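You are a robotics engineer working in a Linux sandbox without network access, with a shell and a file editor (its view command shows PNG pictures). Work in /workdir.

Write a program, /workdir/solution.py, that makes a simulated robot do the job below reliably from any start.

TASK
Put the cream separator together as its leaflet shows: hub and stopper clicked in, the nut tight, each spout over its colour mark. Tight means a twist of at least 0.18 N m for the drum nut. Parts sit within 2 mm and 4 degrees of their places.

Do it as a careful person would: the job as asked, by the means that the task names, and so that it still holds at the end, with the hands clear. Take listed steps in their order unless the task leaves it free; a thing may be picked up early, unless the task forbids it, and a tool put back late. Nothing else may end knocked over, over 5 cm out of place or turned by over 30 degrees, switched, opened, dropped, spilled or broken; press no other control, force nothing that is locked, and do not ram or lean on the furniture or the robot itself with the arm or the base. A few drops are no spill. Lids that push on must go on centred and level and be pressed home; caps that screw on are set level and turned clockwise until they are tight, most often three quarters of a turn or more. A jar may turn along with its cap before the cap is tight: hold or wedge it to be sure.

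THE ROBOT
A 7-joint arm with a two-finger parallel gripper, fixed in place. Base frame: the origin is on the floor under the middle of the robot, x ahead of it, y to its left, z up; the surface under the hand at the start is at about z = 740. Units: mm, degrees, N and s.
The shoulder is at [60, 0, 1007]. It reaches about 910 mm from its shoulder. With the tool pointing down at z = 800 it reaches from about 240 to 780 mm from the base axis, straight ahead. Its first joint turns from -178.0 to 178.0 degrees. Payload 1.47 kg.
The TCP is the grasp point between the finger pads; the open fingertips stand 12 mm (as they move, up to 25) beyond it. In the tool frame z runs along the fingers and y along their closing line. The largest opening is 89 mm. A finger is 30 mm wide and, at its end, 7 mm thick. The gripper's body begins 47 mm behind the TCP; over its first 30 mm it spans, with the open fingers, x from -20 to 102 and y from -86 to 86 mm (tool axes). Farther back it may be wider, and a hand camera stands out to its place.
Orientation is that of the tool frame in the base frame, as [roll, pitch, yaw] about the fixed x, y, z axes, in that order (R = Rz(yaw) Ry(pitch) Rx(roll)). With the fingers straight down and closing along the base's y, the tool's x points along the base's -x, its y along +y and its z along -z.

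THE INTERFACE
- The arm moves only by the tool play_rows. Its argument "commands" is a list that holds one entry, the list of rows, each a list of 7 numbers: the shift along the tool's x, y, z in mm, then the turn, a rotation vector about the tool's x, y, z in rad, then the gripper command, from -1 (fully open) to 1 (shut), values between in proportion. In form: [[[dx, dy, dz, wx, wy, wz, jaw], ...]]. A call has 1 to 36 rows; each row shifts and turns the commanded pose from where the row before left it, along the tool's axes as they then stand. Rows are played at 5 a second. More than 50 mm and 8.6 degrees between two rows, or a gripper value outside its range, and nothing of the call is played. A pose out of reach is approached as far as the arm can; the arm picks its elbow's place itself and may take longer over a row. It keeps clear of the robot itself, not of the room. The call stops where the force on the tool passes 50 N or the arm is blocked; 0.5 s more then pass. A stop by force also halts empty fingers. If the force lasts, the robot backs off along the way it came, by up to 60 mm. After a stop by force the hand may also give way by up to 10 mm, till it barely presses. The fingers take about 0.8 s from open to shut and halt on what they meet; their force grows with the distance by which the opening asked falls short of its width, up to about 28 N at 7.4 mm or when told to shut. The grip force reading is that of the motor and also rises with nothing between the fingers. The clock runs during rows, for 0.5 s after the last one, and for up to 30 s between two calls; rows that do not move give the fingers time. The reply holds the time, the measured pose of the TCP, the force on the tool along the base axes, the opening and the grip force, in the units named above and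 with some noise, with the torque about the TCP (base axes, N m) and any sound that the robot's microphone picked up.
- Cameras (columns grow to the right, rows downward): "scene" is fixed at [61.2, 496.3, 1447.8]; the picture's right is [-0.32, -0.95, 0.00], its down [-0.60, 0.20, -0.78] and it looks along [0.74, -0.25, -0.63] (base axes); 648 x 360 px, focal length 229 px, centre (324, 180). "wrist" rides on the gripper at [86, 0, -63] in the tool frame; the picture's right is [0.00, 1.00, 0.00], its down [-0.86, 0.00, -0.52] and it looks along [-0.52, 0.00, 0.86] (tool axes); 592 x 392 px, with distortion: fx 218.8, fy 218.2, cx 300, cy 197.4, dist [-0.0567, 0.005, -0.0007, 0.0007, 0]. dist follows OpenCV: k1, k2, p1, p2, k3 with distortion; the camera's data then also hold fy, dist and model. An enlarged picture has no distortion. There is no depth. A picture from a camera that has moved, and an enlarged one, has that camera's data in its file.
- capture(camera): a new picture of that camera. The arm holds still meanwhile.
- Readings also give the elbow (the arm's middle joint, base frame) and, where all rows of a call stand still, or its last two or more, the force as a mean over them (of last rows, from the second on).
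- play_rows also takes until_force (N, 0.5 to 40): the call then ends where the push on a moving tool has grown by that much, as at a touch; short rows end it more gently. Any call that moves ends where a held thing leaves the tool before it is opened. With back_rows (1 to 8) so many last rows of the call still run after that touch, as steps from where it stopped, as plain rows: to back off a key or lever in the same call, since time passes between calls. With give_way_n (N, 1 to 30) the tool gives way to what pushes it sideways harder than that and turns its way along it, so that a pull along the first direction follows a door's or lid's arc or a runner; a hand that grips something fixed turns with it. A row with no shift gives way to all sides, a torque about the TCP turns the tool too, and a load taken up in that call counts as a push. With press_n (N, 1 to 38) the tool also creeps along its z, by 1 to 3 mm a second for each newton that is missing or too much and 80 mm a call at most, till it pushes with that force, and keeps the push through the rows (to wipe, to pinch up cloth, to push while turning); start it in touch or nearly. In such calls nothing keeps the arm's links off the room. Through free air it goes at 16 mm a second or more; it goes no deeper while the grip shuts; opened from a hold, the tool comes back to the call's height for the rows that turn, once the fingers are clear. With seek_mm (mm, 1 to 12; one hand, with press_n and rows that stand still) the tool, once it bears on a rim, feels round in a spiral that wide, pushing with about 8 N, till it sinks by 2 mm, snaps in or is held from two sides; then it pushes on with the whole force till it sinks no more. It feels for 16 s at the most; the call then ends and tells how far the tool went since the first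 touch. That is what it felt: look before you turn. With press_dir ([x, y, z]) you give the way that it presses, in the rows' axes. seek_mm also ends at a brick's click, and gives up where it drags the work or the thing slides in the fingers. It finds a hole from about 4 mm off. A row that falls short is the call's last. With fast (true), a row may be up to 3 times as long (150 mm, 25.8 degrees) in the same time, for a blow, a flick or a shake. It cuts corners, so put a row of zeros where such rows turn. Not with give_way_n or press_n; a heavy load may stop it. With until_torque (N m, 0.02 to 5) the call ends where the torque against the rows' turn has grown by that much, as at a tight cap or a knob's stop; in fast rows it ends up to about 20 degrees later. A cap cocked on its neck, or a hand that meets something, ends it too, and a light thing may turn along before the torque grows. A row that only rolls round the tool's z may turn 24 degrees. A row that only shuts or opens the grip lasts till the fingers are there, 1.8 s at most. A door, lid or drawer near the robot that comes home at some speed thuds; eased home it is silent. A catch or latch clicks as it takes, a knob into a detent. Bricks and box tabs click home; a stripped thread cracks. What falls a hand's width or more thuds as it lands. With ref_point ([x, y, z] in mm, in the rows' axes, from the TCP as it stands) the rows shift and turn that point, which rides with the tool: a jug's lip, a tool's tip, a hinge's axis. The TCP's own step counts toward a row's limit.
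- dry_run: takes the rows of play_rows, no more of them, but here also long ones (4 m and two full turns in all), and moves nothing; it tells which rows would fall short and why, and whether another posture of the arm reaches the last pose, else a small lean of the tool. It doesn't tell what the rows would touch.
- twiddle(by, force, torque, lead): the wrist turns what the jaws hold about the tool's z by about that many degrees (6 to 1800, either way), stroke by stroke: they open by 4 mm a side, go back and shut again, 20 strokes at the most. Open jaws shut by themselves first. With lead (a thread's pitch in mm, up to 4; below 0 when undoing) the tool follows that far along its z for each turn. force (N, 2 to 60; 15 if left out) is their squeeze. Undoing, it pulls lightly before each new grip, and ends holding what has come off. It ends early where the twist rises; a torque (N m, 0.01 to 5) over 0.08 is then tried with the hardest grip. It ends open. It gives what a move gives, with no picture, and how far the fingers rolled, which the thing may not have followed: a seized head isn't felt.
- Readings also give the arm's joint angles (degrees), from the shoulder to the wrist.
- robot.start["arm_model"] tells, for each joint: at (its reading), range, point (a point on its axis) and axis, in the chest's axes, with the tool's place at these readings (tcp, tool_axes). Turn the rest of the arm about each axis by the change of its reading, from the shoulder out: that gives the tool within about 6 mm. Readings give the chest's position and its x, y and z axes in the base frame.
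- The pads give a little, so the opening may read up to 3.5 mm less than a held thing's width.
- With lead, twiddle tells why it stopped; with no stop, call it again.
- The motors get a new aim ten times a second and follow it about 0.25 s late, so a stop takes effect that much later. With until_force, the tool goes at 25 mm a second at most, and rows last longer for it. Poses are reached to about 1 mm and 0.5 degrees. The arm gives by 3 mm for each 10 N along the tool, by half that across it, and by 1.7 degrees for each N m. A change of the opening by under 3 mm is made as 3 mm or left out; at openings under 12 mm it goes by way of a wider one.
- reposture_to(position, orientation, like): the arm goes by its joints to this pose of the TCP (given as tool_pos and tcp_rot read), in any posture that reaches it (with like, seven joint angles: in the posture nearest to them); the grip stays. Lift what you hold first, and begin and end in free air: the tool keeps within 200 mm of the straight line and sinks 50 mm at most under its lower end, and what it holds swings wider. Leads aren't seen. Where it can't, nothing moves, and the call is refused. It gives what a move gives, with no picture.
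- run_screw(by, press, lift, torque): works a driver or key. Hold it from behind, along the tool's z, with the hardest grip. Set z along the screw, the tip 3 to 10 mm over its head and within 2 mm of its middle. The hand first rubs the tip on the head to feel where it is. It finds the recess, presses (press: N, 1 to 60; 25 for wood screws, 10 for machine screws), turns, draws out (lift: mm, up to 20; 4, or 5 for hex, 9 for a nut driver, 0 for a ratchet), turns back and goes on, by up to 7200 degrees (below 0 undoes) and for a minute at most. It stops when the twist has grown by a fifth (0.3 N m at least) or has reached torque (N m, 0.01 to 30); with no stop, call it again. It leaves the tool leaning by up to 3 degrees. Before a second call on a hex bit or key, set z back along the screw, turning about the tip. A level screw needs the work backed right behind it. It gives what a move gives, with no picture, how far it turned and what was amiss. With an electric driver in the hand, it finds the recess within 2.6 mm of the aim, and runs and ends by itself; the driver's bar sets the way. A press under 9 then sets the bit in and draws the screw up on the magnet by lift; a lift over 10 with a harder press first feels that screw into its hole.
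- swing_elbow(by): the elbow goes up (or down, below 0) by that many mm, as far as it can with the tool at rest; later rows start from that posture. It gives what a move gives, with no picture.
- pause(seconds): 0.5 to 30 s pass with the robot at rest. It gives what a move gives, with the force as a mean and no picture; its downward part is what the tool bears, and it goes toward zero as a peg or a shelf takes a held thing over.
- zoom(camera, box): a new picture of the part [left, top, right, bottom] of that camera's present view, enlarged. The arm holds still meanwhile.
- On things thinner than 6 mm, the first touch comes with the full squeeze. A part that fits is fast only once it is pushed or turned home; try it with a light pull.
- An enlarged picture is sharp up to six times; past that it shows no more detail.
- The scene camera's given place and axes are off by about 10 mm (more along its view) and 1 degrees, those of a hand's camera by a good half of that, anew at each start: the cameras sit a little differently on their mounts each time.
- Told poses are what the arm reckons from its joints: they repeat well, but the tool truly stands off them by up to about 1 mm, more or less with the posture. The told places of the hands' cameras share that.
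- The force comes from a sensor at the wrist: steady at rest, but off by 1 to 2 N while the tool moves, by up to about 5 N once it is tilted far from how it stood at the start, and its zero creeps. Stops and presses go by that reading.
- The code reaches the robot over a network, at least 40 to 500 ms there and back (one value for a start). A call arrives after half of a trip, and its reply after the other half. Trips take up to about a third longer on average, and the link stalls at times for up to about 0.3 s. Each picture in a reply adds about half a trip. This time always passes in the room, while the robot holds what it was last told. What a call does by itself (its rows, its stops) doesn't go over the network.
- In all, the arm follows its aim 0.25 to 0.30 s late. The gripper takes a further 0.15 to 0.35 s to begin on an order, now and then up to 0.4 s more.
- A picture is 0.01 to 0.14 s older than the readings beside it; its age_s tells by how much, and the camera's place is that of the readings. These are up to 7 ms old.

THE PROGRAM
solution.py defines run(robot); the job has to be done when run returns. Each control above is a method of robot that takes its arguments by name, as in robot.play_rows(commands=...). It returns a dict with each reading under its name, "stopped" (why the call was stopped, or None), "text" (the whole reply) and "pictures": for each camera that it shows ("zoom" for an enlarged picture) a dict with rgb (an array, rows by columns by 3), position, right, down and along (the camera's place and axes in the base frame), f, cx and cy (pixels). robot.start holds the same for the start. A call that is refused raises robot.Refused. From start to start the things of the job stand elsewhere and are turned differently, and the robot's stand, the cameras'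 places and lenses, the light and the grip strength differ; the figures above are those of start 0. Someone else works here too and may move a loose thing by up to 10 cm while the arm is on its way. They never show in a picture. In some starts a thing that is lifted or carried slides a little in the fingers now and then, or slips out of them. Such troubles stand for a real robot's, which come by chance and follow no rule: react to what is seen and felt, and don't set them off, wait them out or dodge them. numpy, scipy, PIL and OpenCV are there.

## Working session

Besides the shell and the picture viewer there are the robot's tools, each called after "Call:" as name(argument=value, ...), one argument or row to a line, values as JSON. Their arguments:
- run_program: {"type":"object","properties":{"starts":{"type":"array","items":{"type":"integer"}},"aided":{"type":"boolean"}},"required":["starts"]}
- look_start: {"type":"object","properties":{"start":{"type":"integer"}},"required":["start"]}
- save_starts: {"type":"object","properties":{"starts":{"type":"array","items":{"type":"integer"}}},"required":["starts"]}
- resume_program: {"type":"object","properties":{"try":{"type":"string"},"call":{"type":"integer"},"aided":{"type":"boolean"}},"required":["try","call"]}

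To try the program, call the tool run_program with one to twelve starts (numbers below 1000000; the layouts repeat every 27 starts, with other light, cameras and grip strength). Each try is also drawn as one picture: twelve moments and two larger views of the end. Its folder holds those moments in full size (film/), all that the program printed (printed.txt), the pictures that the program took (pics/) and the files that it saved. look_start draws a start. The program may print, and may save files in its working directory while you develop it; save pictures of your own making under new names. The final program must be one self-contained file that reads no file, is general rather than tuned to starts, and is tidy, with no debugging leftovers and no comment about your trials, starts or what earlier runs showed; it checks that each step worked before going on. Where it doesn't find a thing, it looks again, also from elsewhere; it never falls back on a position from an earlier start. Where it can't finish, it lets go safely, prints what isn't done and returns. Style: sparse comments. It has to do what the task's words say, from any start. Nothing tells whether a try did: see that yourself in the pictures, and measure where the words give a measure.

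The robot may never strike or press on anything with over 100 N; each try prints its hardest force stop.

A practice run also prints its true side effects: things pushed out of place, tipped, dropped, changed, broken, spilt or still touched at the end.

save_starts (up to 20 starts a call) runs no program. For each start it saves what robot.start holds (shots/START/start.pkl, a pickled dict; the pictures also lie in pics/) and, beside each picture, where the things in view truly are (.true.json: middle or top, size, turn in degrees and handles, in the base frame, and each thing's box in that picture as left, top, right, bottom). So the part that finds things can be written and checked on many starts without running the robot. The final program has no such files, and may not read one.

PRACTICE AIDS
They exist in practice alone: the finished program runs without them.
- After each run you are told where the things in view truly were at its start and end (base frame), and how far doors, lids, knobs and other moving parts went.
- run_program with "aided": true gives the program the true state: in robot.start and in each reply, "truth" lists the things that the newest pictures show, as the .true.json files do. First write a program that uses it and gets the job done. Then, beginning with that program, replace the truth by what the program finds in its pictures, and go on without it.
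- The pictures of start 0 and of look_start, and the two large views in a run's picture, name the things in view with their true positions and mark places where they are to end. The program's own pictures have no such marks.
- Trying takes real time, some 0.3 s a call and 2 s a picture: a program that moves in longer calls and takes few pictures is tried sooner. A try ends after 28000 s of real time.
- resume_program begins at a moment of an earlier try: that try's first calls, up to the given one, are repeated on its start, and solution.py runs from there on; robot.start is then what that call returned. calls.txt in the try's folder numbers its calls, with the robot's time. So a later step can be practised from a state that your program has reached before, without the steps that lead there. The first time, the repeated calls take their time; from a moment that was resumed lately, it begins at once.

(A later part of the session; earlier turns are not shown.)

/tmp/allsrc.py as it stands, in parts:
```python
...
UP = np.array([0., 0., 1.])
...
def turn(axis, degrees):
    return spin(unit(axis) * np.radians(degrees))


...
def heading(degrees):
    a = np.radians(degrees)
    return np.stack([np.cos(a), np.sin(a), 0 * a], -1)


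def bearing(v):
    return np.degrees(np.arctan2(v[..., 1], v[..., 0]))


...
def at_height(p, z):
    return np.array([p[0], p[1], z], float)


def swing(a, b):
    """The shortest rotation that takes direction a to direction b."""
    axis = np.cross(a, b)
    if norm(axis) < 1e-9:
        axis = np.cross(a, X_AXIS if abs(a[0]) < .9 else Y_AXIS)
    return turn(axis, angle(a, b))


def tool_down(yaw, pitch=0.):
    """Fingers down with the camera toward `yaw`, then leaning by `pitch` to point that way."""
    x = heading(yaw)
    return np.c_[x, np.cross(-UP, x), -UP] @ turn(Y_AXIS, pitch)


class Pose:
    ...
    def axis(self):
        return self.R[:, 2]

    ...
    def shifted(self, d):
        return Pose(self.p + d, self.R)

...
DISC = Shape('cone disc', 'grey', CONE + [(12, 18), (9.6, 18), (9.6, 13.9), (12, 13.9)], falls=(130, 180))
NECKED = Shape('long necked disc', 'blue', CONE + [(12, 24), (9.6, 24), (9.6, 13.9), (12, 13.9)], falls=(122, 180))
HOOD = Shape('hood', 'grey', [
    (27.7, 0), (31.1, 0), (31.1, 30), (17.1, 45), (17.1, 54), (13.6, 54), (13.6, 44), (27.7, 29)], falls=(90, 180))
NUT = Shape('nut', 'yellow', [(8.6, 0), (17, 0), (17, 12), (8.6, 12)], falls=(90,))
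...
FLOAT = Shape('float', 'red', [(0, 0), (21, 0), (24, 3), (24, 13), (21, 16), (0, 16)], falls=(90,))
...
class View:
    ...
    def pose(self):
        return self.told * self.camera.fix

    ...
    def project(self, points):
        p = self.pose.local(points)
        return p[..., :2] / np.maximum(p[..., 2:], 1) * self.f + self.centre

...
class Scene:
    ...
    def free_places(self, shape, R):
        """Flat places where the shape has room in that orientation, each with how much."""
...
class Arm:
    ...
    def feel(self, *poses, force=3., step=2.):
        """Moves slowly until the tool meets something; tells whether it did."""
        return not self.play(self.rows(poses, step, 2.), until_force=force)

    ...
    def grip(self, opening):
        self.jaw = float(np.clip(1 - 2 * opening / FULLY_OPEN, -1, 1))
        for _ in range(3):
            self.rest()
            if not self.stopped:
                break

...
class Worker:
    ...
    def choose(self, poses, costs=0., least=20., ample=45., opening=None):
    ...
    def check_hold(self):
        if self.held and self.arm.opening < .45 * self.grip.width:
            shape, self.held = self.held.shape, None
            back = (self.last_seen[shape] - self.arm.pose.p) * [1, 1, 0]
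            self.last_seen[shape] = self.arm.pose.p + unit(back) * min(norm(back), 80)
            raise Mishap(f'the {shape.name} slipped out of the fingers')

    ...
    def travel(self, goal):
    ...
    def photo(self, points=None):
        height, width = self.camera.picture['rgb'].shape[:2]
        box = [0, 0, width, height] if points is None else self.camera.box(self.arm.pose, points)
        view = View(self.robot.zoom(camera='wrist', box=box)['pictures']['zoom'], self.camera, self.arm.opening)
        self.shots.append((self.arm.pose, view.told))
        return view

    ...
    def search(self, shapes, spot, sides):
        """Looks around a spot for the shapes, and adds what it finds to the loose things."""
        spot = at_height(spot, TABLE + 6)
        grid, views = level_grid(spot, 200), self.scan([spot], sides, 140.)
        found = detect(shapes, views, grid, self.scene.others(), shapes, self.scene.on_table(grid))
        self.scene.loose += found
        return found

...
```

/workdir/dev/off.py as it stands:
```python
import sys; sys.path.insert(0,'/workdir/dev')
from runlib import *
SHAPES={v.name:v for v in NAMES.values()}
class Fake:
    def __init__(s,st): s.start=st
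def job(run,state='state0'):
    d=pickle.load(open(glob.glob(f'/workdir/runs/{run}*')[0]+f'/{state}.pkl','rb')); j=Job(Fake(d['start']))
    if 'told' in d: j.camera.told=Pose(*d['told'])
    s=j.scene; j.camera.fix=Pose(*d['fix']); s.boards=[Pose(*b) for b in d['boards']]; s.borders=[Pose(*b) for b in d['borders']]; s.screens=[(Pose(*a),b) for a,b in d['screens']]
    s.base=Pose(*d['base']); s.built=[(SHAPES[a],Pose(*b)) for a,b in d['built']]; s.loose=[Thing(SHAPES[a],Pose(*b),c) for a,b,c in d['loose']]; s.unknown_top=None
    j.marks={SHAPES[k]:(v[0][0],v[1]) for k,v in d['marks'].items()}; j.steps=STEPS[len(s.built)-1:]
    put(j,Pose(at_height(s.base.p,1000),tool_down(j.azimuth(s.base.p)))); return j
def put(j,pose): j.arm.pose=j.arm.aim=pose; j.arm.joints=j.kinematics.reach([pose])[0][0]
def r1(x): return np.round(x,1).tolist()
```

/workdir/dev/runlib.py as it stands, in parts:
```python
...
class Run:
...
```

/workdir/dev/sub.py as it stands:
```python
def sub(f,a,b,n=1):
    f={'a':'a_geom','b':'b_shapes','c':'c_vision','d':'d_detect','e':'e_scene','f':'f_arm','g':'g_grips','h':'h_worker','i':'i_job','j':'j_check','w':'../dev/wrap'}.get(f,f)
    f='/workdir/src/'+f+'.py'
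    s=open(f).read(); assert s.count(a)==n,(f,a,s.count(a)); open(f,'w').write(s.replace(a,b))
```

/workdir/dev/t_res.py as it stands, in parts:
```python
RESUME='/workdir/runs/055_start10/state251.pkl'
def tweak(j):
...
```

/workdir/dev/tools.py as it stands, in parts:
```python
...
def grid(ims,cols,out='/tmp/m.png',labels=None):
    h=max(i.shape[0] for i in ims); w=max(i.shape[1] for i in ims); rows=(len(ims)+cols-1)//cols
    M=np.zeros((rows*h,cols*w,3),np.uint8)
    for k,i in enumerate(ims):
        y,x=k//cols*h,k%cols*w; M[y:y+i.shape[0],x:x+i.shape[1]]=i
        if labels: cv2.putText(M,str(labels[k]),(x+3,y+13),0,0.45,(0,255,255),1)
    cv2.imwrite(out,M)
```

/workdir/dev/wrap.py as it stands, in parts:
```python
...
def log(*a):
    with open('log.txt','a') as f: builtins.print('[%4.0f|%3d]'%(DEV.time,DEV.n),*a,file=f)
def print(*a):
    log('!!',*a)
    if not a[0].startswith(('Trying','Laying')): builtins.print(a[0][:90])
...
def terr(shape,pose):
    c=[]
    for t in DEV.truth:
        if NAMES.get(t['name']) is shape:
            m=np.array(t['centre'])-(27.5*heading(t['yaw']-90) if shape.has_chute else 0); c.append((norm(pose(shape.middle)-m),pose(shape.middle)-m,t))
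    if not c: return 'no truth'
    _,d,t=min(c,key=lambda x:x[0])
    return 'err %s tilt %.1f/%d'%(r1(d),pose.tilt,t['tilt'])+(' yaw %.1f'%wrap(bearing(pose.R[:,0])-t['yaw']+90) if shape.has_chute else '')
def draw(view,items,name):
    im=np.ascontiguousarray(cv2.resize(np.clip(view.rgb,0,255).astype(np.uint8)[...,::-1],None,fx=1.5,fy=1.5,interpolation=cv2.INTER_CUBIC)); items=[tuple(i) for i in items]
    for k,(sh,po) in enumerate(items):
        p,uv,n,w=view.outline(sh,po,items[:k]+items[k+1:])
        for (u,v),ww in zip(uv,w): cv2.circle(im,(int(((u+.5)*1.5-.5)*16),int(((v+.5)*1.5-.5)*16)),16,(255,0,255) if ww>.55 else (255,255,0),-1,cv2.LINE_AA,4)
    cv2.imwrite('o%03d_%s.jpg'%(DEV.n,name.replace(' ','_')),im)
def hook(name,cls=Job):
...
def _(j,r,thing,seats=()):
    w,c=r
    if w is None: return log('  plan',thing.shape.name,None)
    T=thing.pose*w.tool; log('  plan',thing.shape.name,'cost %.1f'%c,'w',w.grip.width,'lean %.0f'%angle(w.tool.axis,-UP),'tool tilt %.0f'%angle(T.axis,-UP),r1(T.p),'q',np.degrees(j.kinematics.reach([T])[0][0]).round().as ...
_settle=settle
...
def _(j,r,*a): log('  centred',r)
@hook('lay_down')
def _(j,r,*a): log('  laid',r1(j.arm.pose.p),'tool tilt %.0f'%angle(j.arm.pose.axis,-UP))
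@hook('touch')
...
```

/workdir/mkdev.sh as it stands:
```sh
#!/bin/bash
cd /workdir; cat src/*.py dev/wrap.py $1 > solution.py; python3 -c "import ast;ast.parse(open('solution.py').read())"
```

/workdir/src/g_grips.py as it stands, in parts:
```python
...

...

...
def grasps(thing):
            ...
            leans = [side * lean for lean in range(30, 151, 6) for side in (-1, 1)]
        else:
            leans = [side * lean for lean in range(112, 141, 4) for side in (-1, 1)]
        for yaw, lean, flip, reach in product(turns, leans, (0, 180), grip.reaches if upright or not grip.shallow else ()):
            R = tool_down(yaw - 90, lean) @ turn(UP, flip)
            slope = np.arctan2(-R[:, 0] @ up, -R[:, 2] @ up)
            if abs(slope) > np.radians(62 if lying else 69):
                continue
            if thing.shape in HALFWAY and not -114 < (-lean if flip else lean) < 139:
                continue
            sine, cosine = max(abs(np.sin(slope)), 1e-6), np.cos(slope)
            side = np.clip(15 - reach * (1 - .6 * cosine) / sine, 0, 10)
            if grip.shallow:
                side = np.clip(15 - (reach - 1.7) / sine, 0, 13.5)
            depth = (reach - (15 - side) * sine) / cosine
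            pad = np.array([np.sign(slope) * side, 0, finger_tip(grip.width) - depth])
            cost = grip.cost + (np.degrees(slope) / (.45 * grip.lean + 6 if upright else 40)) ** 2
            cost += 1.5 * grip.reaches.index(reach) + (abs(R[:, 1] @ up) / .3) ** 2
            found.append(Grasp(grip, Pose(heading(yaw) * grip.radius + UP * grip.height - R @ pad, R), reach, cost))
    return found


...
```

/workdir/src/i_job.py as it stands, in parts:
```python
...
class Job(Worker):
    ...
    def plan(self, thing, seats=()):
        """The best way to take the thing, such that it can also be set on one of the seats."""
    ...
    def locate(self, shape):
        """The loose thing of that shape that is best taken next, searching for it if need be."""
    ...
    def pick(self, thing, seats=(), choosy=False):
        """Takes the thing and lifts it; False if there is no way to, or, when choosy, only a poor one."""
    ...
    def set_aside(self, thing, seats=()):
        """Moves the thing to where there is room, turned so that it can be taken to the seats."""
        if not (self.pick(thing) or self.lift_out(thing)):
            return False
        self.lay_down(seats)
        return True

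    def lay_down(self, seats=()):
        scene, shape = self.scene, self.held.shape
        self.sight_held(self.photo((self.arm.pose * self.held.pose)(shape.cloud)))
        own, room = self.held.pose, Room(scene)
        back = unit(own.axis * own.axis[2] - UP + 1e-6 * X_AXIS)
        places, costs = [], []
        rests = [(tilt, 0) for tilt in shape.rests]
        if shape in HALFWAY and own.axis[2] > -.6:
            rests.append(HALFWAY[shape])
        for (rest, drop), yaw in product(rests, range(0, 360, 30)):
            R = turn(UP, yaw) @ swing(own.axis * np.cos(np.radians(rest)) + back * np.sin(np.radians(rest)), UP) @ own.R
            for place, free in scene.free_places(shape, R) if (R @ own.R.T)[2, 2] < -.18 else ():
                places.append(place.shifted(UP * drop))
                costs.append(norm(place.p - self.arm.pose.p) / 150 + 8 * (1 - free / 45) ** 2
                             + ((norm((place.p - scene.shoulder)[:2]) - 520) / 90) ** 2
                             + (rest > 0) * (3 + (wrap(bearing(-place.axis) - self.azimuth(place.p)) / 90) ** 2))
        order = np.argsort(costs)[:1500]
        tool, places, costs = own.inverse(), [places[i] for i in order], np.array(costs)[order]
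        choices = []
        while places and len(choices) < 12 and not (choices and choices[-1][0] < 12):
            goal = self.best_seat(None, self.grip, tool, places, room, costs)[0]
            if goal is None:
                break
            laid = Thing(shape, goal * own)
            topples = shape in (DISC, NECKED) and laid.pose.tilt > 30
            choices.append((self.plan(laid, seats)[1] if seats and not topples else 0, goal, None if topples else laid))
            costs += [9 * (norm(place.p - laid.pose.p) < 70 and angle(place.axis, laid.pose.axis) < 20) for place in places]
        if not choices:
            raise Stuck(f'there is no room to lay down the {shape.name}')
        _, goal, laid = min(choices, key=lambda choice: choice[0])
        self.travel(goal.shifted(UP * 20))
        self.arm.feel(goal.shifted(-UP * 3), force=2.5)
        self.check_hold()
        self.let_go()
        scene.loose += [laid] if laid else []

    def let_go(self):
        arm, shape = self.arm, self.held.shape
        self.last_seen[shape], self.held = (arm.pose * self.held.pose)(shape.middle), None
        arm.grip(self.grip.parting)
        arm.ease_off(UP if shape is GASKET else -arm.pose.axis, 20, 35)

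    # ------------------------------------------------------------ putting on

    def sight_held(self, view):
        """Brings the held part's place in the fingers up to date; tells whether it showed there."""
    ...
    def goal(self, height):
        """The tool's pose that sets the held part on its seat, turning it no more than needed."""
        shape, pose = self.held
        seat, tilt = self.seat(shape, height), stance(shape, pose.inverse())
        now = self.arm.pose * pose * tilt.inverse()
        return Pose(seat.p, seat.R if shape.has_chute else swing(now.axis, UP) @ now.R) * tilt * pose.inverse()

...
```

```bash
cd /workdir && cat > /tmp/e5.py <<'EOF'
from sub import sub
sub('g','''# An overturned part is first laid down at this tilt, let go from this high; a disc then falls upright.
HALFWAY = {DISC: (60, 18), NECKED: (58, 18), HOOD: (90, 0), NUT: (90, 0), FLOAT: (90, 0)}''','''# An overturned part may first be laid down at these tilts; a disc then topples upright.
HALFWAY = {DISC: (30, 50, 64), NECKED: (30, 50, 61, 122), HOOD: (90,), NUT: (90,), FLOAT: (90,)}''')
sub('g','''            if thing.shape in HALFWAY and not -114 < (-lean if flip else lean) < 139:
                continue
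''','''            overturn = (thing.shape in HALFWAY and not upright) * abs((-lean if flip else lean) - 12)
            if overturn > 126:
                continue
''')
sub('g',"cost += 1.5 * grip.reaches.index(reach) +","cost += overturn / 10 + 1.5 * grip.reaches.index(reach) +")
sub('i','''        rests = [(tilt, 0) for tilt in shape.rests]
        if shape in HALFWAY and own.axis[2] > -.6:
            rests.append(HALFWAY[shape])
        for (rest, drop), yaw in product(rests, range(0, 360, 30)):
            R = turn(UP, yaw) @ swing(own.axis * np.cos(np.radians(rest)) + back * np.sin(np.radians(rest)), UP) @ own.R
            for place, free in scene.free_places(shape, R) if (R @ own.R.T)[2, 2] < -.18 else ():
                places.append(place.shifted(UP * drop))
''','''        rests = shape.rests + HALFWAY.get(shape, ()) * int(own.axis[2] > -.6)
        for rest, yaw in product(np.radians(rests), range(0, 360, 30)):
            R = turn(UP, yaw) @ swing(own.axis * np.cos(rest) + back * np.sin(rest), UP) @ own.R
            for place, free in scene.free_places(shape, R) if (R @ own.R.T)[2, 2] < -.2 else ():
                places.append(place)
''')
sub('i',"+ (rest > 0) * (3 + (wrap","+ (rest > 0) * (rest ** 3 * (shape in HALFWAY) + 3 + (wrap")
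sub('i',"laid.pose.tilt > 30\n","20 < laid.pose.tilt < 90\n")
EOF
./py /tmp/e5.py; cat > dev/t_flip.py <<'EOF'
RESUME='/workdir/runs/055_start10/state251.pkl'
def tweak(j):
    def assemble():
        s=j.scene; arm=j.arm
        for k in range(9):
            shape=NECKED if k>=6 else DISC
            j.steps=[(shape,119)]*sum(t.shape is shape for t in s.loose)
            try:
                for _ in range(6):
                    d=j.locate(shape)
                    if d.pose.tilt>60: break
                    j.pick(d)
                    own=j.held.pose
                    P=[Pose(at_height(s.base.p+[dx,dy,0],800),tool_down(y,74)) for dx in (-120,-60,0) for dy in (170,200,230) for y in range(0,360,30)]
                    j.travel(j.choose(P,0.,3.,15.)); j.let_go()
                    j.search([shape],j.last_seen[shape],(-70,70))
                    d=max((t for t in s.loose if t.shape is shape),key=lambda t:t.pose.tilt)
                    if d.pose.tilt>60: break
                for n in range(4):
                    log('FLIP',k,n,shape.name,'tilt %.0f'%d.pose.tilt,r1(d.middle))
                    if d.pose.tilt<45: break
                    j.set_aside(d); log('FLIP released near',r1(j.last_seen[shape]))
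                    if sum(t.shape is shape for t in s.loose)<len(j.steps): d=j.search([shape],j.last_seen[shape],(-70,70))[0]
                    else: d=s.loose[-1]
            except Exception as e: log('FLIP trouble',repr(e))
    j.assemble=assemble
EOF
./mkdev.sh dev/t_flip.py; cat > /tmp/v.py <<'EOF'
from off import *
r=Run('056_start10'); print(list(r.pics)[:6])
grid([cv2.cvtColor(r.pics[n][0]['rgb'],cv2.COLOR_RGB2BGR) for n in list(r.pics)[1:3]],2,'/tmp/m.png')
for n in list(r.pics)[1:3]: print(r[n].project(np.array([761.8,119.9,761.3])),r[n].project(np.array([602.3,121.2,753.1])))
EOF
./py /tmp/v.py
```

```text
[3, 12, 14, 16, 18, 22]
[344.3997415  425.54476823] [233.9259283  336.31337295]
[ 8.98738456 81.61073217] [261.1362087   88.02084577]
```

View /tmp/m.png

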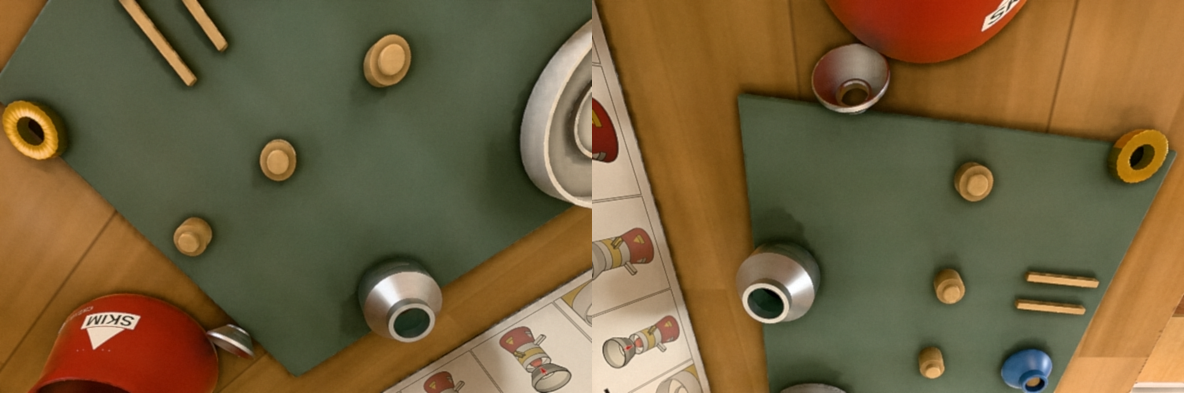

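Call:
resume_program(
  try="055_start10",
  call=251,
  aided=true,
)

```text
start 10: the program ran to its end; ended at 1108 s after 126 calls; force stops 0; side effects: none; picture: runs/057_start10/film.png
truly, at the start (base frame, mm): separator housing middle [490.0, 15.0, 790.0], turned -90.0 degrees; rubber gasket middle [425.0, 274.0, 760.0], turned -96.0 degrees; cone disc middle [515.0, 483.0, 757.0], turned -14.0 degrees; cone disc middle [483.0, 264.0, 759.0], turned 27.0 degrees; cone disc middle [580.0, 252.0, 759.0], turned 170.0 degrees; cone disc middle [516.0, 178.0, 767.0], turned -96.0 degrees; cone disc middle [401.0, 478.0, 756.0], turned -75.0 degrees; long necked disc middle [434.0, 360.0, 770.0], turned -96.0 degrees; drum hood middle [669.0, 258.0, 777.0], turned 104.0 degrees; skim milk spout middle [402.0, -219.0, 771.0], turned 54.0 degrees; cream spout middle [391.0, -382.0, 771.0], turned -4.0 degrees; float chamber middle [659.0, 441.0, 766.0], turned 85.0 degrees; hollow float middle [670.0, -381.0, 754.0], turned 86.0 degrees; milk bowl middle [552.0, -245.0, 783.0], turned -84.0 degrees; drum hub middle [626.0, 171.0, 790.0], turned -96.0 degrees; drum nut middle [398.0, 161.0, 756.0], turned -117.0 degrees
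truly, at the end (base frame, mm): separator housing middle [557.0, 33.0, 790.0], turned -91.0 degrees; rubber gasket middle [558.0, 32.0, 834.0], turned -94.0 degrees; cone disc middle [452.0, 204.0, 764.0], turned 169.0 degrees; cone disc middle [557.0, 32.0, 854.0], turned -4.0 degrees; cone disc middle [557.0, 33.0, 849.0], turned 130.0 degrees; cone disc middle [557.0, 33.0, 844.0], turned -34.0 degrees; cone disc middle [494.0, 244.0, 759.0], turned -120.0 degrees; long necked disc middle [450.0, 237.0, 773.0], turned -33.0 degrees; drum hood middle [669.0, 258.0, 777.0], turned 104.0 degrees; skim milk spout middle [402.0, -219.0, 771.0], turned 54.0 degrees; cream spout middle [391.0, -382.0, 771.0], turned -4.0 degrees; float chamber middle [659.0, 441.0, 766.0], turned 85.0 degrees; hollow float middle [670.0, -381.0, 754.0], turned 86.0 degrees; milk bowl middle [552.0, -245.0, 783.0], turned -84.0 degrees; drum hub middle [557.0, 33.0, 864.0], turned -115.0 degrees; drum nut middle [398.0, 161.0, 756.0], turned -117.0 degrees
The cream separator is put together.
```

```bash
cd /workdir && dev/lg 057_start10 | cut -c1-200 | grep -E "FLIP|laid|search|gripped|!!|plan|\. "
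```

```text
[0] plan cone disc cost 4.0 w 50 lean 12 tool tilt 10 [516.3,487.1,769.2]
[7] gripped w 48.5 reach 4 short 2.6
[17] search ['cone disc'] [('cone disc',[416.1,214.9,759.0],'0.83','err [0.1,-1.1,0.0] tilt 180.0/180')]
[17] FLIP 0 0 cone disc tilt 180 [416.1,214.9,759.0]
[17] plan cone disc cost 17.1 w 50 lean 136 tool tilt 44 [412.8,220.7,783.3]
[25] gripped w 49.5 reach 10 short 0.4
[32] laid [391.8,288.6,794.1] tool tilt 72
[32] FLIP released near [431.8,222.3,781.4]
[37] search ['cone disc'] [('cone disc',[448.8,194.9,759.0],'0.81','err [0.8,-1.1,0.0] tilt 180.0/180')]
[37] FLIP 0 1 cone disc tilt 180 [448.8,194.9,759.0]
[37] plan cone disc cost 18.0 w 50 lean 136 tool tilt 44 [444.1,199.6,783.3]
[45] gripped w 49.2 reach 10 short 0.0
[47] FLIP trouble Stuck('there is no room to lay down the cone disc')
[47] plan cone disc cost 2.4 w 50 lean 4 tool tilt 21 [398.2,481.7,765.2]
[51] plan cone disc cost 1.6 w 50 lean 12 tool tilt 9 [402.9,479.5,768.3]
[57] gripped w 50.0 reach 6 short 0.7
[67] search ['cone disc'] [('cone disc',[452.9,197.2,759.0],'0.75','err [0.9,-1.8,0.0] tilt 180.0/180')]
[67] FLIP 1 0 cone disc tilt 180 [452.9,197.2,759.0]
[67] plan cone disc cost 18.1 w 50 lean 136 tool tilt 44 [452.9,190.6,783.3]
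[76] gripped w 49.5 reach 10 short -0.7
[78] FLIP trouble Stuck('there is no room to lay down the cone disc')
[78] FLIP trouble ValueError('max() iterable argument is empty')
[78] FLIP trouble ValueError('max() iterable argument is empty')
[78] FLIP trouble ValueError('max() iterable argument is empty')
[78] FLIP trouble ValueError('max() iterable argument is empty')
[78] plan long necked disc cost 0.9 w 50 lean 0 tool tilt 0 [434.2,358.9,776.6]
[86] gripped w 49.5 reach 6 short -2.4
[96] search ['long necked disc'] [('long necked disc',[438.6,251.3,766.0],'0.34','err [1.6,-3.7,-6.0] tilt 115.8/103')]
[96] FLIP 6 0 long necked disc tilt 116 [438.6,251.3,766.0]
[96] plan long necked disc cost 11.4 w 50 lean 90 tool tilt 26 [438.8,245.0,787.5]
[101] plan long necked disc cost 9.2 w 50 lean 78 tool tilt 25 [438.7,247.6,791.4]
[108] gripped w 48.8 reach 10 short 0.0
[115] laid [450.4,266.9,835.2] tool tilt 28
[115] FLIP released near [451.7,221.7,779.4]
[120] search ['long necked disc'] [('long necked disc',[450.3,235.9,772.3],'0.65','err [0.3,-1.1,-0.7] tilt 20.3/20')]
[120] FLIP 6 1 long necked disc tilt 20 [450.3,235.9,772.3]
[120] plan long necked disc cost 3.5 w 50 lean 12 tool tilt 8 [451.0,235.8,782.4]
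[125] FLIP trouble Mishap('the fingers did not get round the long necked disc')
[125] FLIP trouble ValueError('max() iterable argument is empty')
[125] !! The cream separator is put together.
```

```bash
cd /workdir && cat > /tmp/e6.py <<'EOF'
from sub import sub
sub('g','''# An overturned part may first be laid down at these tilts; a disc then topples upright.
HALFWAY = {DISC: (30, 50, 64), NECKED: (30, 50, 61, 122),''','''# An overturned part may first be set down at these tilts; a disc is rolled upright from there.
HALFWAY = {DISC: (30, 55, 76), NECKED: (30, 55, 76),''')
sub('g',"if overturn > 126:","if overturn > 130:")
sub('i','''            topples = shape in (DISC, NECKED) and 20 < laid.pose.tilt < 90
            choices.append((self.plan(laid, seats)[1] if seats and not topples else 0, goal, None if topples else laid))''','''            on_rim = shape in (DISC, NECKED) and laid.pose.tilt > 20
            choices.append((self.plan(laid, seats)[1] if seats and not on_rim else 0, goal, laid, on_rim))''')
sub('i',"_, goal, laid = min(","_, goal, laid, on_rim = min(")
sub('i','''        self.arm.feel(goal.shifted(-UP * 3), force=2.5)
        self.check_hold()
        self.let_go()
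        scene.loose += [laid] if laid else []
''','''        self.arm.feel(goal.shifted(-UP * 3), force=2.5)
        self.check_hold()
        if on_rim:
            self.roll_down(laid.pose)
        else:
            scene.loose.append(laid)
        self.let_go()

    def roll_down(self, pose):
        """Lets a disc that stands on its rim turn between the fingers till it can only fall upright."""
        tilts = np.radians(np.linspace(pose.tilt, 30, 7))[:, None]
        arc = DISC.radius * (np.sin(tilts) * UP - np.cos(tilts) * heading(bearing(pose.axis)))
        self.arm.feel(*(self.arm.pose.shifted(p - arc[0] - 1.5 * UP) for p in arc), force=22., step=1.5)
''')
sub('w',"@hook('lay_down')\n","@hook('roll_down')\ndef _(j,r,pose): j.arm.rest(3); log('  rolled from %.0f'%pose.tilt,'F',r1(j.arm.force),j.arm.stopped,'w',j.arm.opening); draw(j.photo(),[],'rolled'); log('   ',terr(j.held.shape,j.arm.pose*j.held.pose))\n@hook('lay_down')\n")
EOF
./py /tmp/e6.py; ./py - <<'EOF'
s=open('/workdir/dev/t_flip.py').read()
s=s.replace("            j.steps=[(shape,119)]*sum(t.shape is shape for t in s.loose)\n","            j.steps=[(shape,119)]*(2 if shape is DISC else 1)\n")
s=s.replace("                for _ in range(6):\n","                if j.held: j.let_go()\n                for _ in range(6):\n")
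s=s.replace("for dx in (-120,-60,0) for dy in (170,200,230)","for dx in (-100,-50,0,50) for dy in (210+k*10,250+k*10)").replace("3.,15.","3.,30.")
open('/workdir/dev/t_flip.py','w').write(s)
EOF
./mkdev.sh dev/t_flip.py
```

```text
(no output)
```

Call:
resume_program(
  try="055_start10",
  call=251,
  aided=true,
)

```text
start 10: the program ran to its end; ended at 2039 s after 517 calls; force stops 0; side effects: none; picture: runs/058_start10/film.png
truly, at the start (base frame, mm): separator housing middle [490.0, 15.0, 790.0], turned -90.0 degrees; rubber gasket middle [425.0, 274.0, 760.0], turned -96.0 degrees; cone disc middle [515.0, 483.0, 757.0], turned -14.0 degrees; cone disc middle [483.0, 264.0, 759.0], turned 27.0 degrees; cone disc middle [580.0, 252.0, 759.0], turned 170.0 degrees; cone disc middle [516.0, 178.0, 767.0], turned -96.0 degrees; cone disc middle [401.0, 478.0, 756.0], turned -75.0 degrees; long necked disc middle [434.0, 360.0, 770.0], turned -96.0 degrees; drum hood middle [669.0, 258.0, 777.0], turned 104.0 degrees; skim milk spout middle [402.0, -219.0, 771.0], turned 54.0 degrees; cream spout middle [391.0, -382.0, 771.0], turned -4.0 degrees; float chamber middle [659.0, 441.0, 766.0], turned 85.0 degrees; hollow float middle [670.0, -381.0, 754.0], turned 86.0 degrees; milk bowl middle [552.0, -245.0, 783.0], turned -84.0 degrees; drum hub middle [626.0, 171.0, 790.0], turned -96.0 degrees; drum nut middle [398.0, 161.0, 756.0], turned -117.0 degrees
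truly, at the end (base frame, mm): separator housing middle [557.0, 33.0, 790.0], turned -91.0 degrees; cone disc middle [435.0, 245.0, 764.0], turned -47.0 degrees; cone disc middle [400.0, 480.0, 755.0], turned -75.0 degrees; long necked disc middle [505.0, 300.0, 762.0], turned 17.0 degrees; drum hood middle [669.0, 258.0, 777.0], turned 104.0 degrees; skim milk spout middle [402.0, -219.0, 771.0], turned 54.0 degrees; float chamber middle [659.0, 441.0, 766.0], turned 85.0 degrees; drum nut middle [398.0, 161.0, 756.0], turned -117.0 degrees; drum board middle [539.0, 306.0, 758.0], turned -96.0 degrees; separator leaflet middle [864.0, 226.0, 873.0], turned -93.0 degrees
The cream separator is put together.
```

```bash
cd /workdir && dev/lg 058_start10 | cut -c1-200 | grep -E "FLIP|laid|search|rolled|!!|plan|\. |\] err"
```

```text
[0] plan cone disc cost 4.0 w 50 lean 12 tool tilt 10 [516.3,487.1,769.2]
[9] . play_rows 9 stopped in row 10: the held thing left the tool; the commanded pose is [] [493.4,399.4,838.7] F [0.4,-0.3,-0.9] w 29.5
[11] FLIP trouble Mishap('the cone disc slipped out of the fingers')
[16] search ['cone disc'] [('cone disc',[505.2,392.0,759.0],'0.57','err [1.2,-0.0,0.0] tilt 0.0/0')]
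[16] plan cone disc cost 3.5 w 50 lean 0 tool tilt 0 [505.2,392.0,772.6]
[34] search ['cone disc'] [('cone disc',[453.3,261.3,762.6],'0.68','err [0.3,-0.7,-0.4] tilt 156.8/157')]
[34] FLIP 1 0 cone disc tilt 157 [453.3,261.3,762.6]
[34] plan cone disc cost 17.8 w 50 lean 140 tool tilt 26 [459.9,260.0,786.8]
[48] rolled from 76 F [0.3,-0.1,-0.5] None w 49.5
[49] err [1.1,-1.0,-1.4] tilt 76.0/66
[51] laid [409.7,290.3,799.2] tool tilt 64
[51] FLIP released near [448.1,227.0,774.6]
[56] search ['cone disc'] [('cone disc',[431.4,243.2,764.4],'0.62','err [0.4,-0.8,0.4] tilt 14.2/13')]
[56] FLIP 1 1 cone disc tilt 14 [431.4,243.2,764.4]
[56] plan cone disc cost 2.9 w 50 lean 12 tool tilt 8 [433.8,243.1,777.1]
[73] search ['cone disc'] [('cone disc',[452.4,258.5,762.1],'0.70','err [0.4,-0.5,-0.9] tilt 156.2/156')]
[73] FLIP 2 0 cone disc tilt 156 [452.4,258.5,762.1]
[73] plan cone disc cost 17.3 w 50 lean 112 tool tilt 47 [450.2,263.8,785.1]
[89] rolled from 55 F [0.6,-0.1,-0.6] None w 48.5
[90] err [0.4,-0.5,0.2] tilt 55.0/55
[92] laid [415.3,282.5,805.3] tool tilt 58
[92] FLIP released near [450.4,222.5,777.2]
[97] search ['cone disc'] [('cone disc',[439.8,234.7,762.9],'0.60','err [0.8,-0.3,-0.1] tilt 11.6/11')]
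[97] FLIP 2 1 cone disc tilt 12 [439.8,234.7,762.9]
[97] plan cone disc cost 2.3 w 50 lean 8 tool tilt 4 [439.5,234.9,774.7]
[114] search ['cone disc'] [('cone disc',[444.2,315.1,759.0],'0.79','err [0.2,-0.9,-0.0] tilt 180.0/180')]
[114] FLIP 3 0 cone disc tilt 180 [444.2,315.1,759.0]
[114] plan cone disc cost 17.2 w 50 lean 140 tool tilt 40 [445.7,309.7,783.5]
[129] rolled from 76 F [0.1,-0.0,-0.7] None w 48.5
[130] err [-0.5,0.5,-1.9] tilt 74.4/71
[132] laid [411.9,289.1,795.9] tool tilt 66
[132] FLIP released near [449.5,223.5,774.1]
[137] search ['cone disc'] [('cone disc',[470.3,188.5,759.0],'0.82','err [0.3,-0.5,0.0] tilt 180.0/180')]
[137] FLIP 3 1 cone disc tilt 180 [470.3,188.5,759.0]
[137] plan cone disc cost 17.8 w 50 lean 140 tool tilt 40 [475.7,187.0,783.5]
[158] rolled from 76 F [0.2,-0.3,-1.0] None w 49.5
[159] err [1.1,-1.8,-2.7] tilt 75.9/61
[161] laid [409.7,294.2,798.0] tool tilt 64
[161] FLIP released near [448.1,229.2,773.3]
[166] search ['cone disc'] [('cone disc',[441.7,248.5,763.1],'0.60','err [0.7,-0.5,0.1] tilt 9.8/10')]
[166] FLIP 3 2 cone disc tilt 10 [441.7,248.5,763.1]
[166] plan cone disc cost 2.5 w 50 lean 8 tool tilt 6 [442.3,250.0,776.8]
[183] search ['cone disc'] [('cone disc',[452.3,329.5,763.4],'0.71','err [0.3,-0.5,-0.6] tilt 138.2/138')]
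[183] FLIP 4 0 cone disc tilt 138 [452.3,329.5,763.4]
[183] plan cone disc cost 16.2 w 50 lean 112 tool tilt 26 [454.3,326.4,786.9]
[199] rolled from 55 F [0.1,-0.2,-1.0] None w 49.2
[200] err [1.3,-0.5,0.1] tilt 55.0/55
[202] laid [417.0,281.7,805.4] tool tilt 57
[202] FLIP released near [452.3,221.5,776.1]
[207] search ['cone disc'] [('cone disc',[437.4,234.6,763.5],'0.61','err [0.4,-0.4,0.5] tilt 12.0/11')]
[207] FLIP 4 1 cone disc tilt 12 [437.4,234.6,763.5]
[207] plan cone disc cost 2.1 w 50 lean 8 tool tilt 4 [436.9,234.8,775.2]
[224] search ['cone disc'] [('cone disc',[477.8,348.9,759.0],'0.81','err [0.8,-0.1,0.0] tilt 180.0/180')]
[224] FLIP 5 0 cone disc tilt 180 [477.8,348.9,759.0]
[224] plan cone disc cost 17.0 w 50 lean 140 tool tilt 40 [482.7,346.0,783.5]
[239] rolled from 76 F [0.4,-0.3,-0.8] None w 49.2
[240] err [1.1,-0.8,-2.2] tilt 76.1/63
[242] laid [410.1,292.3,798.3] tool tilt 64
[242] FLIP released near [447.1,228.2,773.8]
[247] search ['cone disc'] [('cone disc',[434.7,244.2,764.3],'0.64','err [0.7,-0.8,0.3] tilt 14.2/13')]
[247] FLIP 5 1 cone disc tilt 14 [434.7,244.2,764.3]
[247] plan long necked disc cost 0.7 w 50 lean 0 tool tilt 0 [434.2,358.9,776.6]
[265] search ['long necked disc'] [('long necked disc',[426.3,305.7,762.0],'0.77','err [0.3,-1.3,0.0] tilt 180.0/180')]
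[265] FLIP 6 0 long necked disc tilt 180 [426.3,305.7,762.0]
[265] plan long necked disc cost 16.9 w 50 lean 132 tool tilt 48 [422.4,312.4,788.9]
[281] rolled from 76 F [0.4,-0.6,-1.0] None w 48.5
[282] err [0.5,-0.5,-1.8] tilt 76.1/75
[284] laid [439.6,374.1,807.4] tool tilt 56
[284] FLIP released near [476.5,310.5,775.2]
[289] search ['long necked disc'] [('long necked disc',[488.0,281.2,762.0],'0.77','err [-0.0,-0.8,-0.0] tilt 180.0/180')]
[289] FLIP 6 1 long necked disc tilt 180 [488.0,281.2,762.0]
[289] plan long necked disc cost 16.9 w 50 lean 136 tool tilt 44 [493.7,277.9,789.3]
[304] rolled from 76 F [2.3,-7.6,16.8] None w 48.5
[305] err [0.8,-0.4,-0.8] tilt 74.9/64
[307] laid [542.3,268.9,789.4] tool tilt 61
[307] FLIP released near [584.8,196.6,776.2]
[312] search ['long necked disc'] [('long necked disc',[572.0,216.1,762.0],'0.70','err [1.0,-0.9,0.0] tilt 0.0/0')]
[312] FLIP 6 2 long necked disc tilt 0 [572.0,216.1,762.0]
[312] plan long necked disc cost 2.7 w 24.6 lean 0 tool tilt 0 [572.0,216.1,793.4]
[329] search ['long necked disc'] [('long necked disc',[490.0,289.4,762.0],'0.75','err [1.0,-0.6,-0.0] tilt 0.0/0')]
[329] plan long necked disc cost 2.7 w 24.6 lean 0 tool tilt 0 [490.0,289.4,793.4]
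[346] search ['long necked disc'] [('long necked disc',[491.7,287.8,762.0],'0.75','err [0.7,-1.2,-0.0] tilt 0.0/0')]
[346] plan long necked disc cost 2.7 w 24.6 lean 0 tool tilt 0 [491.7,287.8,793.4]
[363] search ['long necked disc'] [('long necked disc',[499.7,289.3,762.0],'0.71','err [0.7,-0.7,-0.0] tilt 0.0/0')]
[363] plan long necked disc cost 2.7 w 24.6 lean 0 tool tilt 0 [499.7,289.3,793.4]
[380] search ['long necked disc'] [('long necked disc',[493.3,282.3,762.0],'0.73','err [0.3,-0.7,-0.0] tilt 0.0/0')]
[380] plan long necked disc cost 2.8 w 24.6 lean 0 tool tilt 0 [493.3,282.3,793.4]
[397] search ['long necked disc'] [('long necked disc',[502.1,298.9,762.0],'0.73','err [1.1,-1.1,-0.0] tilt 0.0/0')]
[397] plan long necked disc cost 2.7 w 24.6 lean 0 tool tilt 0 [502.1,298.9,793.4]
[414] search ['long necked disc'] [('long necked disc',[501.8,290.7,762.0],'0.70','err [0.8,-0.3,-0.0] tilt 0.0/0')]
[414] FLIP 7 0 long necked disc tilt 0 [501.8,290.7,762.0]
[414] plan long necked disc cost 2.7 w 24.6 lean 0 tool tilt 0 [501.8,290.7,793.4]
[431] search ['long necked disc'] [('long necked disc',[491.8,291.9,762.0],'0.76','err [0.8,-1.1,-0.0] tilt 0.0/0')]
[431] plan long necked disc cost 2.7 w 24.6 lean 0 tool tilt 0 [491.8,291.9,793.4]
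[448] search ['long necked disc'] [('long necked disc',[499.6,291.2,762.0],'0.66','err [0.6,-0.8,-0.0] tilt 0.0/0')]
[448] plan long necked disc cost 2.7 w 24.6 lean 0 tool tilt 0 [499.6,291.2,793.4]
[465] search ['long necked disc'] [('long necked disc',[491.6,297.9,762.0],'0.78','err [0.6,-1.1,-0.0] tilt 0.0/0')]
[465] plan long necked disc cost 2.7 w 24.6 lean 0 tool tilt 0 [491.6,297.9,793.4]
[482] search ['long necked disc'] [('long necked disc',[491.9,291.9,762.0],'0.73','err [0.9,-1.1,-0.0] tilt 0.0/0')]
[482] plan long necked disc cost 2.7 w 24.6 lean 0 tool tilt 0 [491.9,291.9,793.4]
[499] search ['long necked disc'] [('long necked disc',[490.3,295.6,762.0],'0.76','err [0.3,-0.4,-0.0] tilt 0.0/0')]
[499] plan long necked disc cost 2.7 w 24.6 lean 0 tool tilt 0 [490.3,295.6,793.4]
[516] search ['long necked disc'] [('long necked disc',[505.2,299.6,762.0],'0.73','err [0.2,-0.4,0.0] tilt 0.0/0')]
[516] FLIP 8 0 long necked disc tilt 0 [505.2,299.6,762.0]
[516] !! The cream separator is put together.
```

```bash
cd /workdir && cat dev/mv.py; ./py dev/mv.py 058_start10 44 50; ./py dev/mv.py 058_start10 85 90;  ./py dev/mv.py 058_start10 125 130; ./py dev/mv.py 058_start10 299 305
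```

```text
from off import *
r=Run(sys.argv[1]); a,b=int(sys.argv[2]),int(sys.argv[3])
for m in r.d['moves']:
    if a<=m[0]<=b: print(m[0],m[1],'from',r1(m[2]),'to',r1(m[4]),'at',r1(m[6]),'F',r1(m[8]),(m[9] or '')[:60])
44 move from [459.7, 259.5, 828.7] to [439.1, 242.1, 812.8] at [439.0, 243.0, 813.4] F [0.2, 0.0, -1.2] 
45 feel from [439.0, 243.0, 813.4] to [439.1, 242.1, 795.7] at [438.9, 242.2, 795.9] F [0.5, -0.5, -0.8] 
46 feel from [438.9, 242.2, 795.9] to [439.1, 242.1, 772.7] at [439.8, 241.3, 775.3] F [0.2, -0.1, -0.5] stopped in row 12: the force on the tool changed by as much 
47 feel from [439.8, 241.3, 775.3] to [431.9, 254.7, 762.1] at [435.7, 248.7, 773.6] F [-0.1, 0.0, -0.9] stopped in row 19: the force on the tool changed by as much 
85 move from [450.1, 263.5, 828.0] to [441.8, 242.5, 827.3] at [442.1, 242.7, 827.5] F [0.5, -0.1, -1.3] 
86 feel from [442.1, 242.7, 827.5] to [439.7, 241.5, 793.7] at [439.9, 241.5, 793.9] F [0.6, 0.0, -1.2] 
87 feel from [439.9, 241.5, 793.9] to [439.7, 241.5, 770.7] at [439.5, 241.9, 775.3] F [0.2, 0.1, -0.8] stopped in row 12: the force on the tool changed by as much 
88 feel from [439.5, 241.9, 775.3] to [435.8, 248.2, 765.9] at [439.2, 242.6, 775.0] F [-0.8, 0.8, 1.0] stopped in row 14: the force on the tool changed by as much 
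125 move from [445.5, 309.9, 824.8] to [439.1, 242.4, 812.9] at [438.9, 242.9, 812.4] F [0.1, -0.7, -1.2] 
126 feel from [438.9, 242.9, 812.4] to [439.1, 242.4, 796.3] at [439.2, 242.5, 795.9] F [-0.1, -0.5, -1.5] 
127 feel from [439.2, 242.5, 795.9] to [439.1, 242.4, 773.3] at [438.2, 242.5, 773.7] F [0.3, -0.3, -0.5] stopped in row 12: the force on the tool changed by as much 
128 feel from [438.2, 242.5, 773.7] to [430.3, 255.9, 760.5] at [436.8, 245.7, 773.3] F [0.0, 0.2, -0.4] stopped in row 18: the force on the tool changed by as much 
300 move from [493.8, 277.8, 831.4] to [575.4, 213.8, 827.7] at [574.6, 213.1, 827.8] F [0.7, -0.4, -1.6] 
301 feel from [574.6, 213.1, 827.8] to [575.4, 213.8, 795.5] at [575.1, 213.4, 795.5] F [0.3, -0.6, -1.5] 
302 feel from [575.1, 213.4, 795.5] to [575.4, 213.8, 772.5] at [575.0, 213.4, 776.0] F [0.5, -0.3, -0.8] stopped in row 12: the force on the tool changed by as much 
303 feel from [575.0, 213.4, 776.0] to [567.1, 226.9, 762.8] at [571.2, 220.2, 774.0] F [2.3, -7.6, 16.7] 
```

```bash
cd /workdir && cat > /tmp/e7.py <<'EOF'
from sub import sub
sub('g',"DISC: (30, 55, 76), NECKED: (30, 55, 76),","DISC: (30, 55, 68, 76), NECKED: (30, 55, 66, 76),")
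sub('i',"(rest ** 3 * (shape in HALFWAY)","(min(rest, 1.35) ** 7 * (shape in HALFWAY)")
sub('i',"np.linspace(pose.tilt, 30, 7)","np.linspace(pose.tilt, 45, 6)")
sub('i',"force=22., step=1.5)","force=28., step=1.5)")
sub('i','''        if on_rim:
            self.roll_down(laid.pose)
        else:
            scene.loose.append(laid)
''','''        if not on_rim:
            scene.loose.append(laid)
        elif laid.pose.tilt > 60:
            self.roll_down(laid.pose)
''')
sub('w','''j.arm.rest(3); log('  rolled from %.0f'%pose.tilt,'F',r1(j.arm.force),j.arm.stopped,'w',j.arm.opening); draw(j.photo(),[],'rolled'); log('   ',terr(j.held.shape,j.arm.pose*j.held.pose))''','''log('  rolled from %.0f'%pose.tilt,'F',r1(j.arm.force))''')
EOF
./py /tmp/e7.py; ./mkdev.sh; dev/lg 055_start13 280 335 | cut -c1-190 | grep -v "tower True"; dev/lg 055_start14 275 300 | cut -c1-190| grep -v "tower True";  dev/lg 055_start14 505 545 | cut -c1-190
```

```text
[283] confirm long necked disc moved 0.5 0.83 err [1.3,-0.1,-0.0] tilt 0.0/0
[287] gripped w 48.4 reach 6 short -2.8
[291] held 0.64 shift [-0.7,0.1,0.7] turn 0.9 err [0.9,-0.9,-0.4] tilt 1.0/1
[293] held 0.62 shift [-0.1,-0.0,0.1] turn 0.1 err [0.5,-0.8,-0.8] tilt 0.3/0
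[295] lowered True [[0.4,0.7,10.7]] F [-0.5,-0.4,0.2] w 48.4
[303] touch 143.0 -4.0
[305] inspect True 0.76 [-0.5,0.0,1.3] err [0.9,-0.5,0.6] tilt 0.4/0 views 1
[305] !! Trying again: the long necked disc does not sit right.
[305] plan long necked disc cost 2.7 w 24.6 lean 0 tool tilt 0 [422.1,374.7,903.0]
[309] confirm long necked disc moved 0.4 0.78 err [1.1,-0.7,0.2] tilt 0.4/0
[313] gripped w 23.2 reach 3.5 short 0.4
[316] held 0.71 shift [-0.0,0.3,0.5] turn 0.6 err [0.2,-0.8,-1.1] tilt 0.5/0
[318] held 0.70 shift [0.0,-0.0,-0.0] turn 0.1 err [0.4,-0.4,-1.4] tilt 0.1/1
[320] lowered True [[0.2,-0.5,3.2]] F [-0.2,0.2,-0.5] w 23.2
[327] touch 143.0 -0.9
[328] == MOUNTED long necked disc 119 call 328
[328] plan hood cost 2.1 w 62 lean 16 tool tilt 4 [346.4,653.2,779.2]
[332] confirm hood moved 0.9 0.59 err [1.1,-1.4,-0.8] tilt 17.7/18
[275] confirm long necked disc moved 0.9 0.85 err [0.6,-1.1,-0.0] tilt 0.0/0
[279] gripped w 24.4 reach 3.5 short 0.0
[282] held 0.71 shift [-0.3,-0.0,0.6] turn 0.7 err [0.7,-1.1,-0.2] tilt 0.8/0
[284] held 0.72 shift [-0.1,0.1,0.2] turn 0.4 err [0.9,-0.8,-0.8] tilt 0.4/1
[286] lowered True [[-0.5,0.1,4.3]] F [-0.1,0.0,0.1] w 24.4
[293] touch 143.0 -4.3
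[295] inspect True 0.76 [-0.3,-0.8,0.0] err [0.9,-1.7,-0.8] tilt 0.0/0 views 1
[295] !! Trying again: the long necked disc does not sit right.
[295] plan long necked disc cost 3.2 w 24.6 lean 0 tool tilt 0 [320.9,351.3,901.5]
[299] confirm long necked disc moved 0.8 0.78 err [0.2,-1.6,-0.4] tilt 0.7/0
[505] confirm cream spout moved 0.3 0.83 err [1.1,-1.5,-0.6] tilt 0.4/0 yaw -1.5
[509] gripped w 4.8 reach 14 short -0.5
[510] mark 276.9 rel 44.9
[512] held 0.74 shift [-1.1,0.1,-0.1] turn 0.6 err [0.2,-0.6,-0.8] tilt 0.8/1 yaw -1.8
[512] tower True 0.68 [321.6,352.0,739.2] err [0.6,-1.0,-0.7] tilt 0.0/0
[514] held 0.74 shift [-0.0,-0.0,0.0] turn 0.1 err [1.0,-1.3,-1.0] tilt 0.2/0 yaw -1.9
[514] tower True 0.71 [321.4,351.8,739.2] err [0.4,-1.2,-0.7] tilt 0.0/0
[516] held 0.76 shift [0.1,0.0,-0.0] turn 0.2 err [0.1,-0.6,-0.8] tilt 0.1/0 yaw -2.4
[516] tower True 0.71 [321.0,352.0,739.2] err [0.0,-1.0,-0.7] tilt 0.0/0
[518] lowered True [[1.3,-0.3,0.2]] F [0.1,-0.1,0.3] w 4.8
[521] tower True 0.70 [321.1,351.9,739.2] err [0.1,-1.1,-0.7] tilt 0.0/0
[524] tower True 0.57 [321.1,351.9,739.2] err [0.1,-1.1,-0.7] tilt 0.0/0
[526] tower True 0.66 [321.4,352.0,739.2] err [0.4,-1.0,-0.7] tilt 0.0/0
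[526] inspect False 0.71 [-0.4,-0.4,-0.0] err [0.3,-0.5,-0.8] tilt 0.0/0 yaw 0.4 views 2
[526] !! Trying again: the cream spout does not sit right.
[526] mark 276.9 rel 44.9
[526] plan cream spout cost 2.6 w 4.6 lean 8 tool tilt 8 [328.1,406.4,913.5]
[529] confirm cream spout moved 0.4 0.78 err [0.7,-0.5,-0.7] tilt 0.2/0 yaw 0.4
[533] gripped w 4.3 reach 14 short -0.2
[534] mark 276.9 rel 44.9
[536] held 0.74 shift [1.1,0.4,-1.0] turn 0.9 err [-0.1,-1.2,-0.8] tilt 0.9/1 yaw 1.9
[536] tower True 0.67 [321.8,351.6,739.2] err [0.8,-1.4,-0.7] tilt 0.0/0
[538] held 0.75 shift [-0.0,0.0,-0.0] turn 0.0 err [0.3,-0.5,-0.9] tilt 0.2/0 yaw 1.9
[538] tower True 0.67 [321.8,351.6,739.2] err [0.8,-1.4,-0.7] tilt 0.0/0
[540] held 0.75 shift [-0.0,-0.0,0.0] turn 0.1 err [0.6,-0.7,-0.0] tilt 0.3/0 yaw 1.9
[540] tower True 0.70 [321.8,351.7,739.2] err [0.8,-1.3,-0.7] tilt 0.0/0
[542] lowered True [[0.3,1.2,0.3]] F [0.0,0.0,0.5] w 4.3
[545] tower True 0.68 [321.8,351.7,739.2] err [0.8,-1.3,-0.7] tilt 0.0/0
[545] inspect True 0.74 [-0.7,-0.1,0.0] err [0.5,-0.8,-0.8] tilt 0.0/0 yaw -0.1 views 1
```

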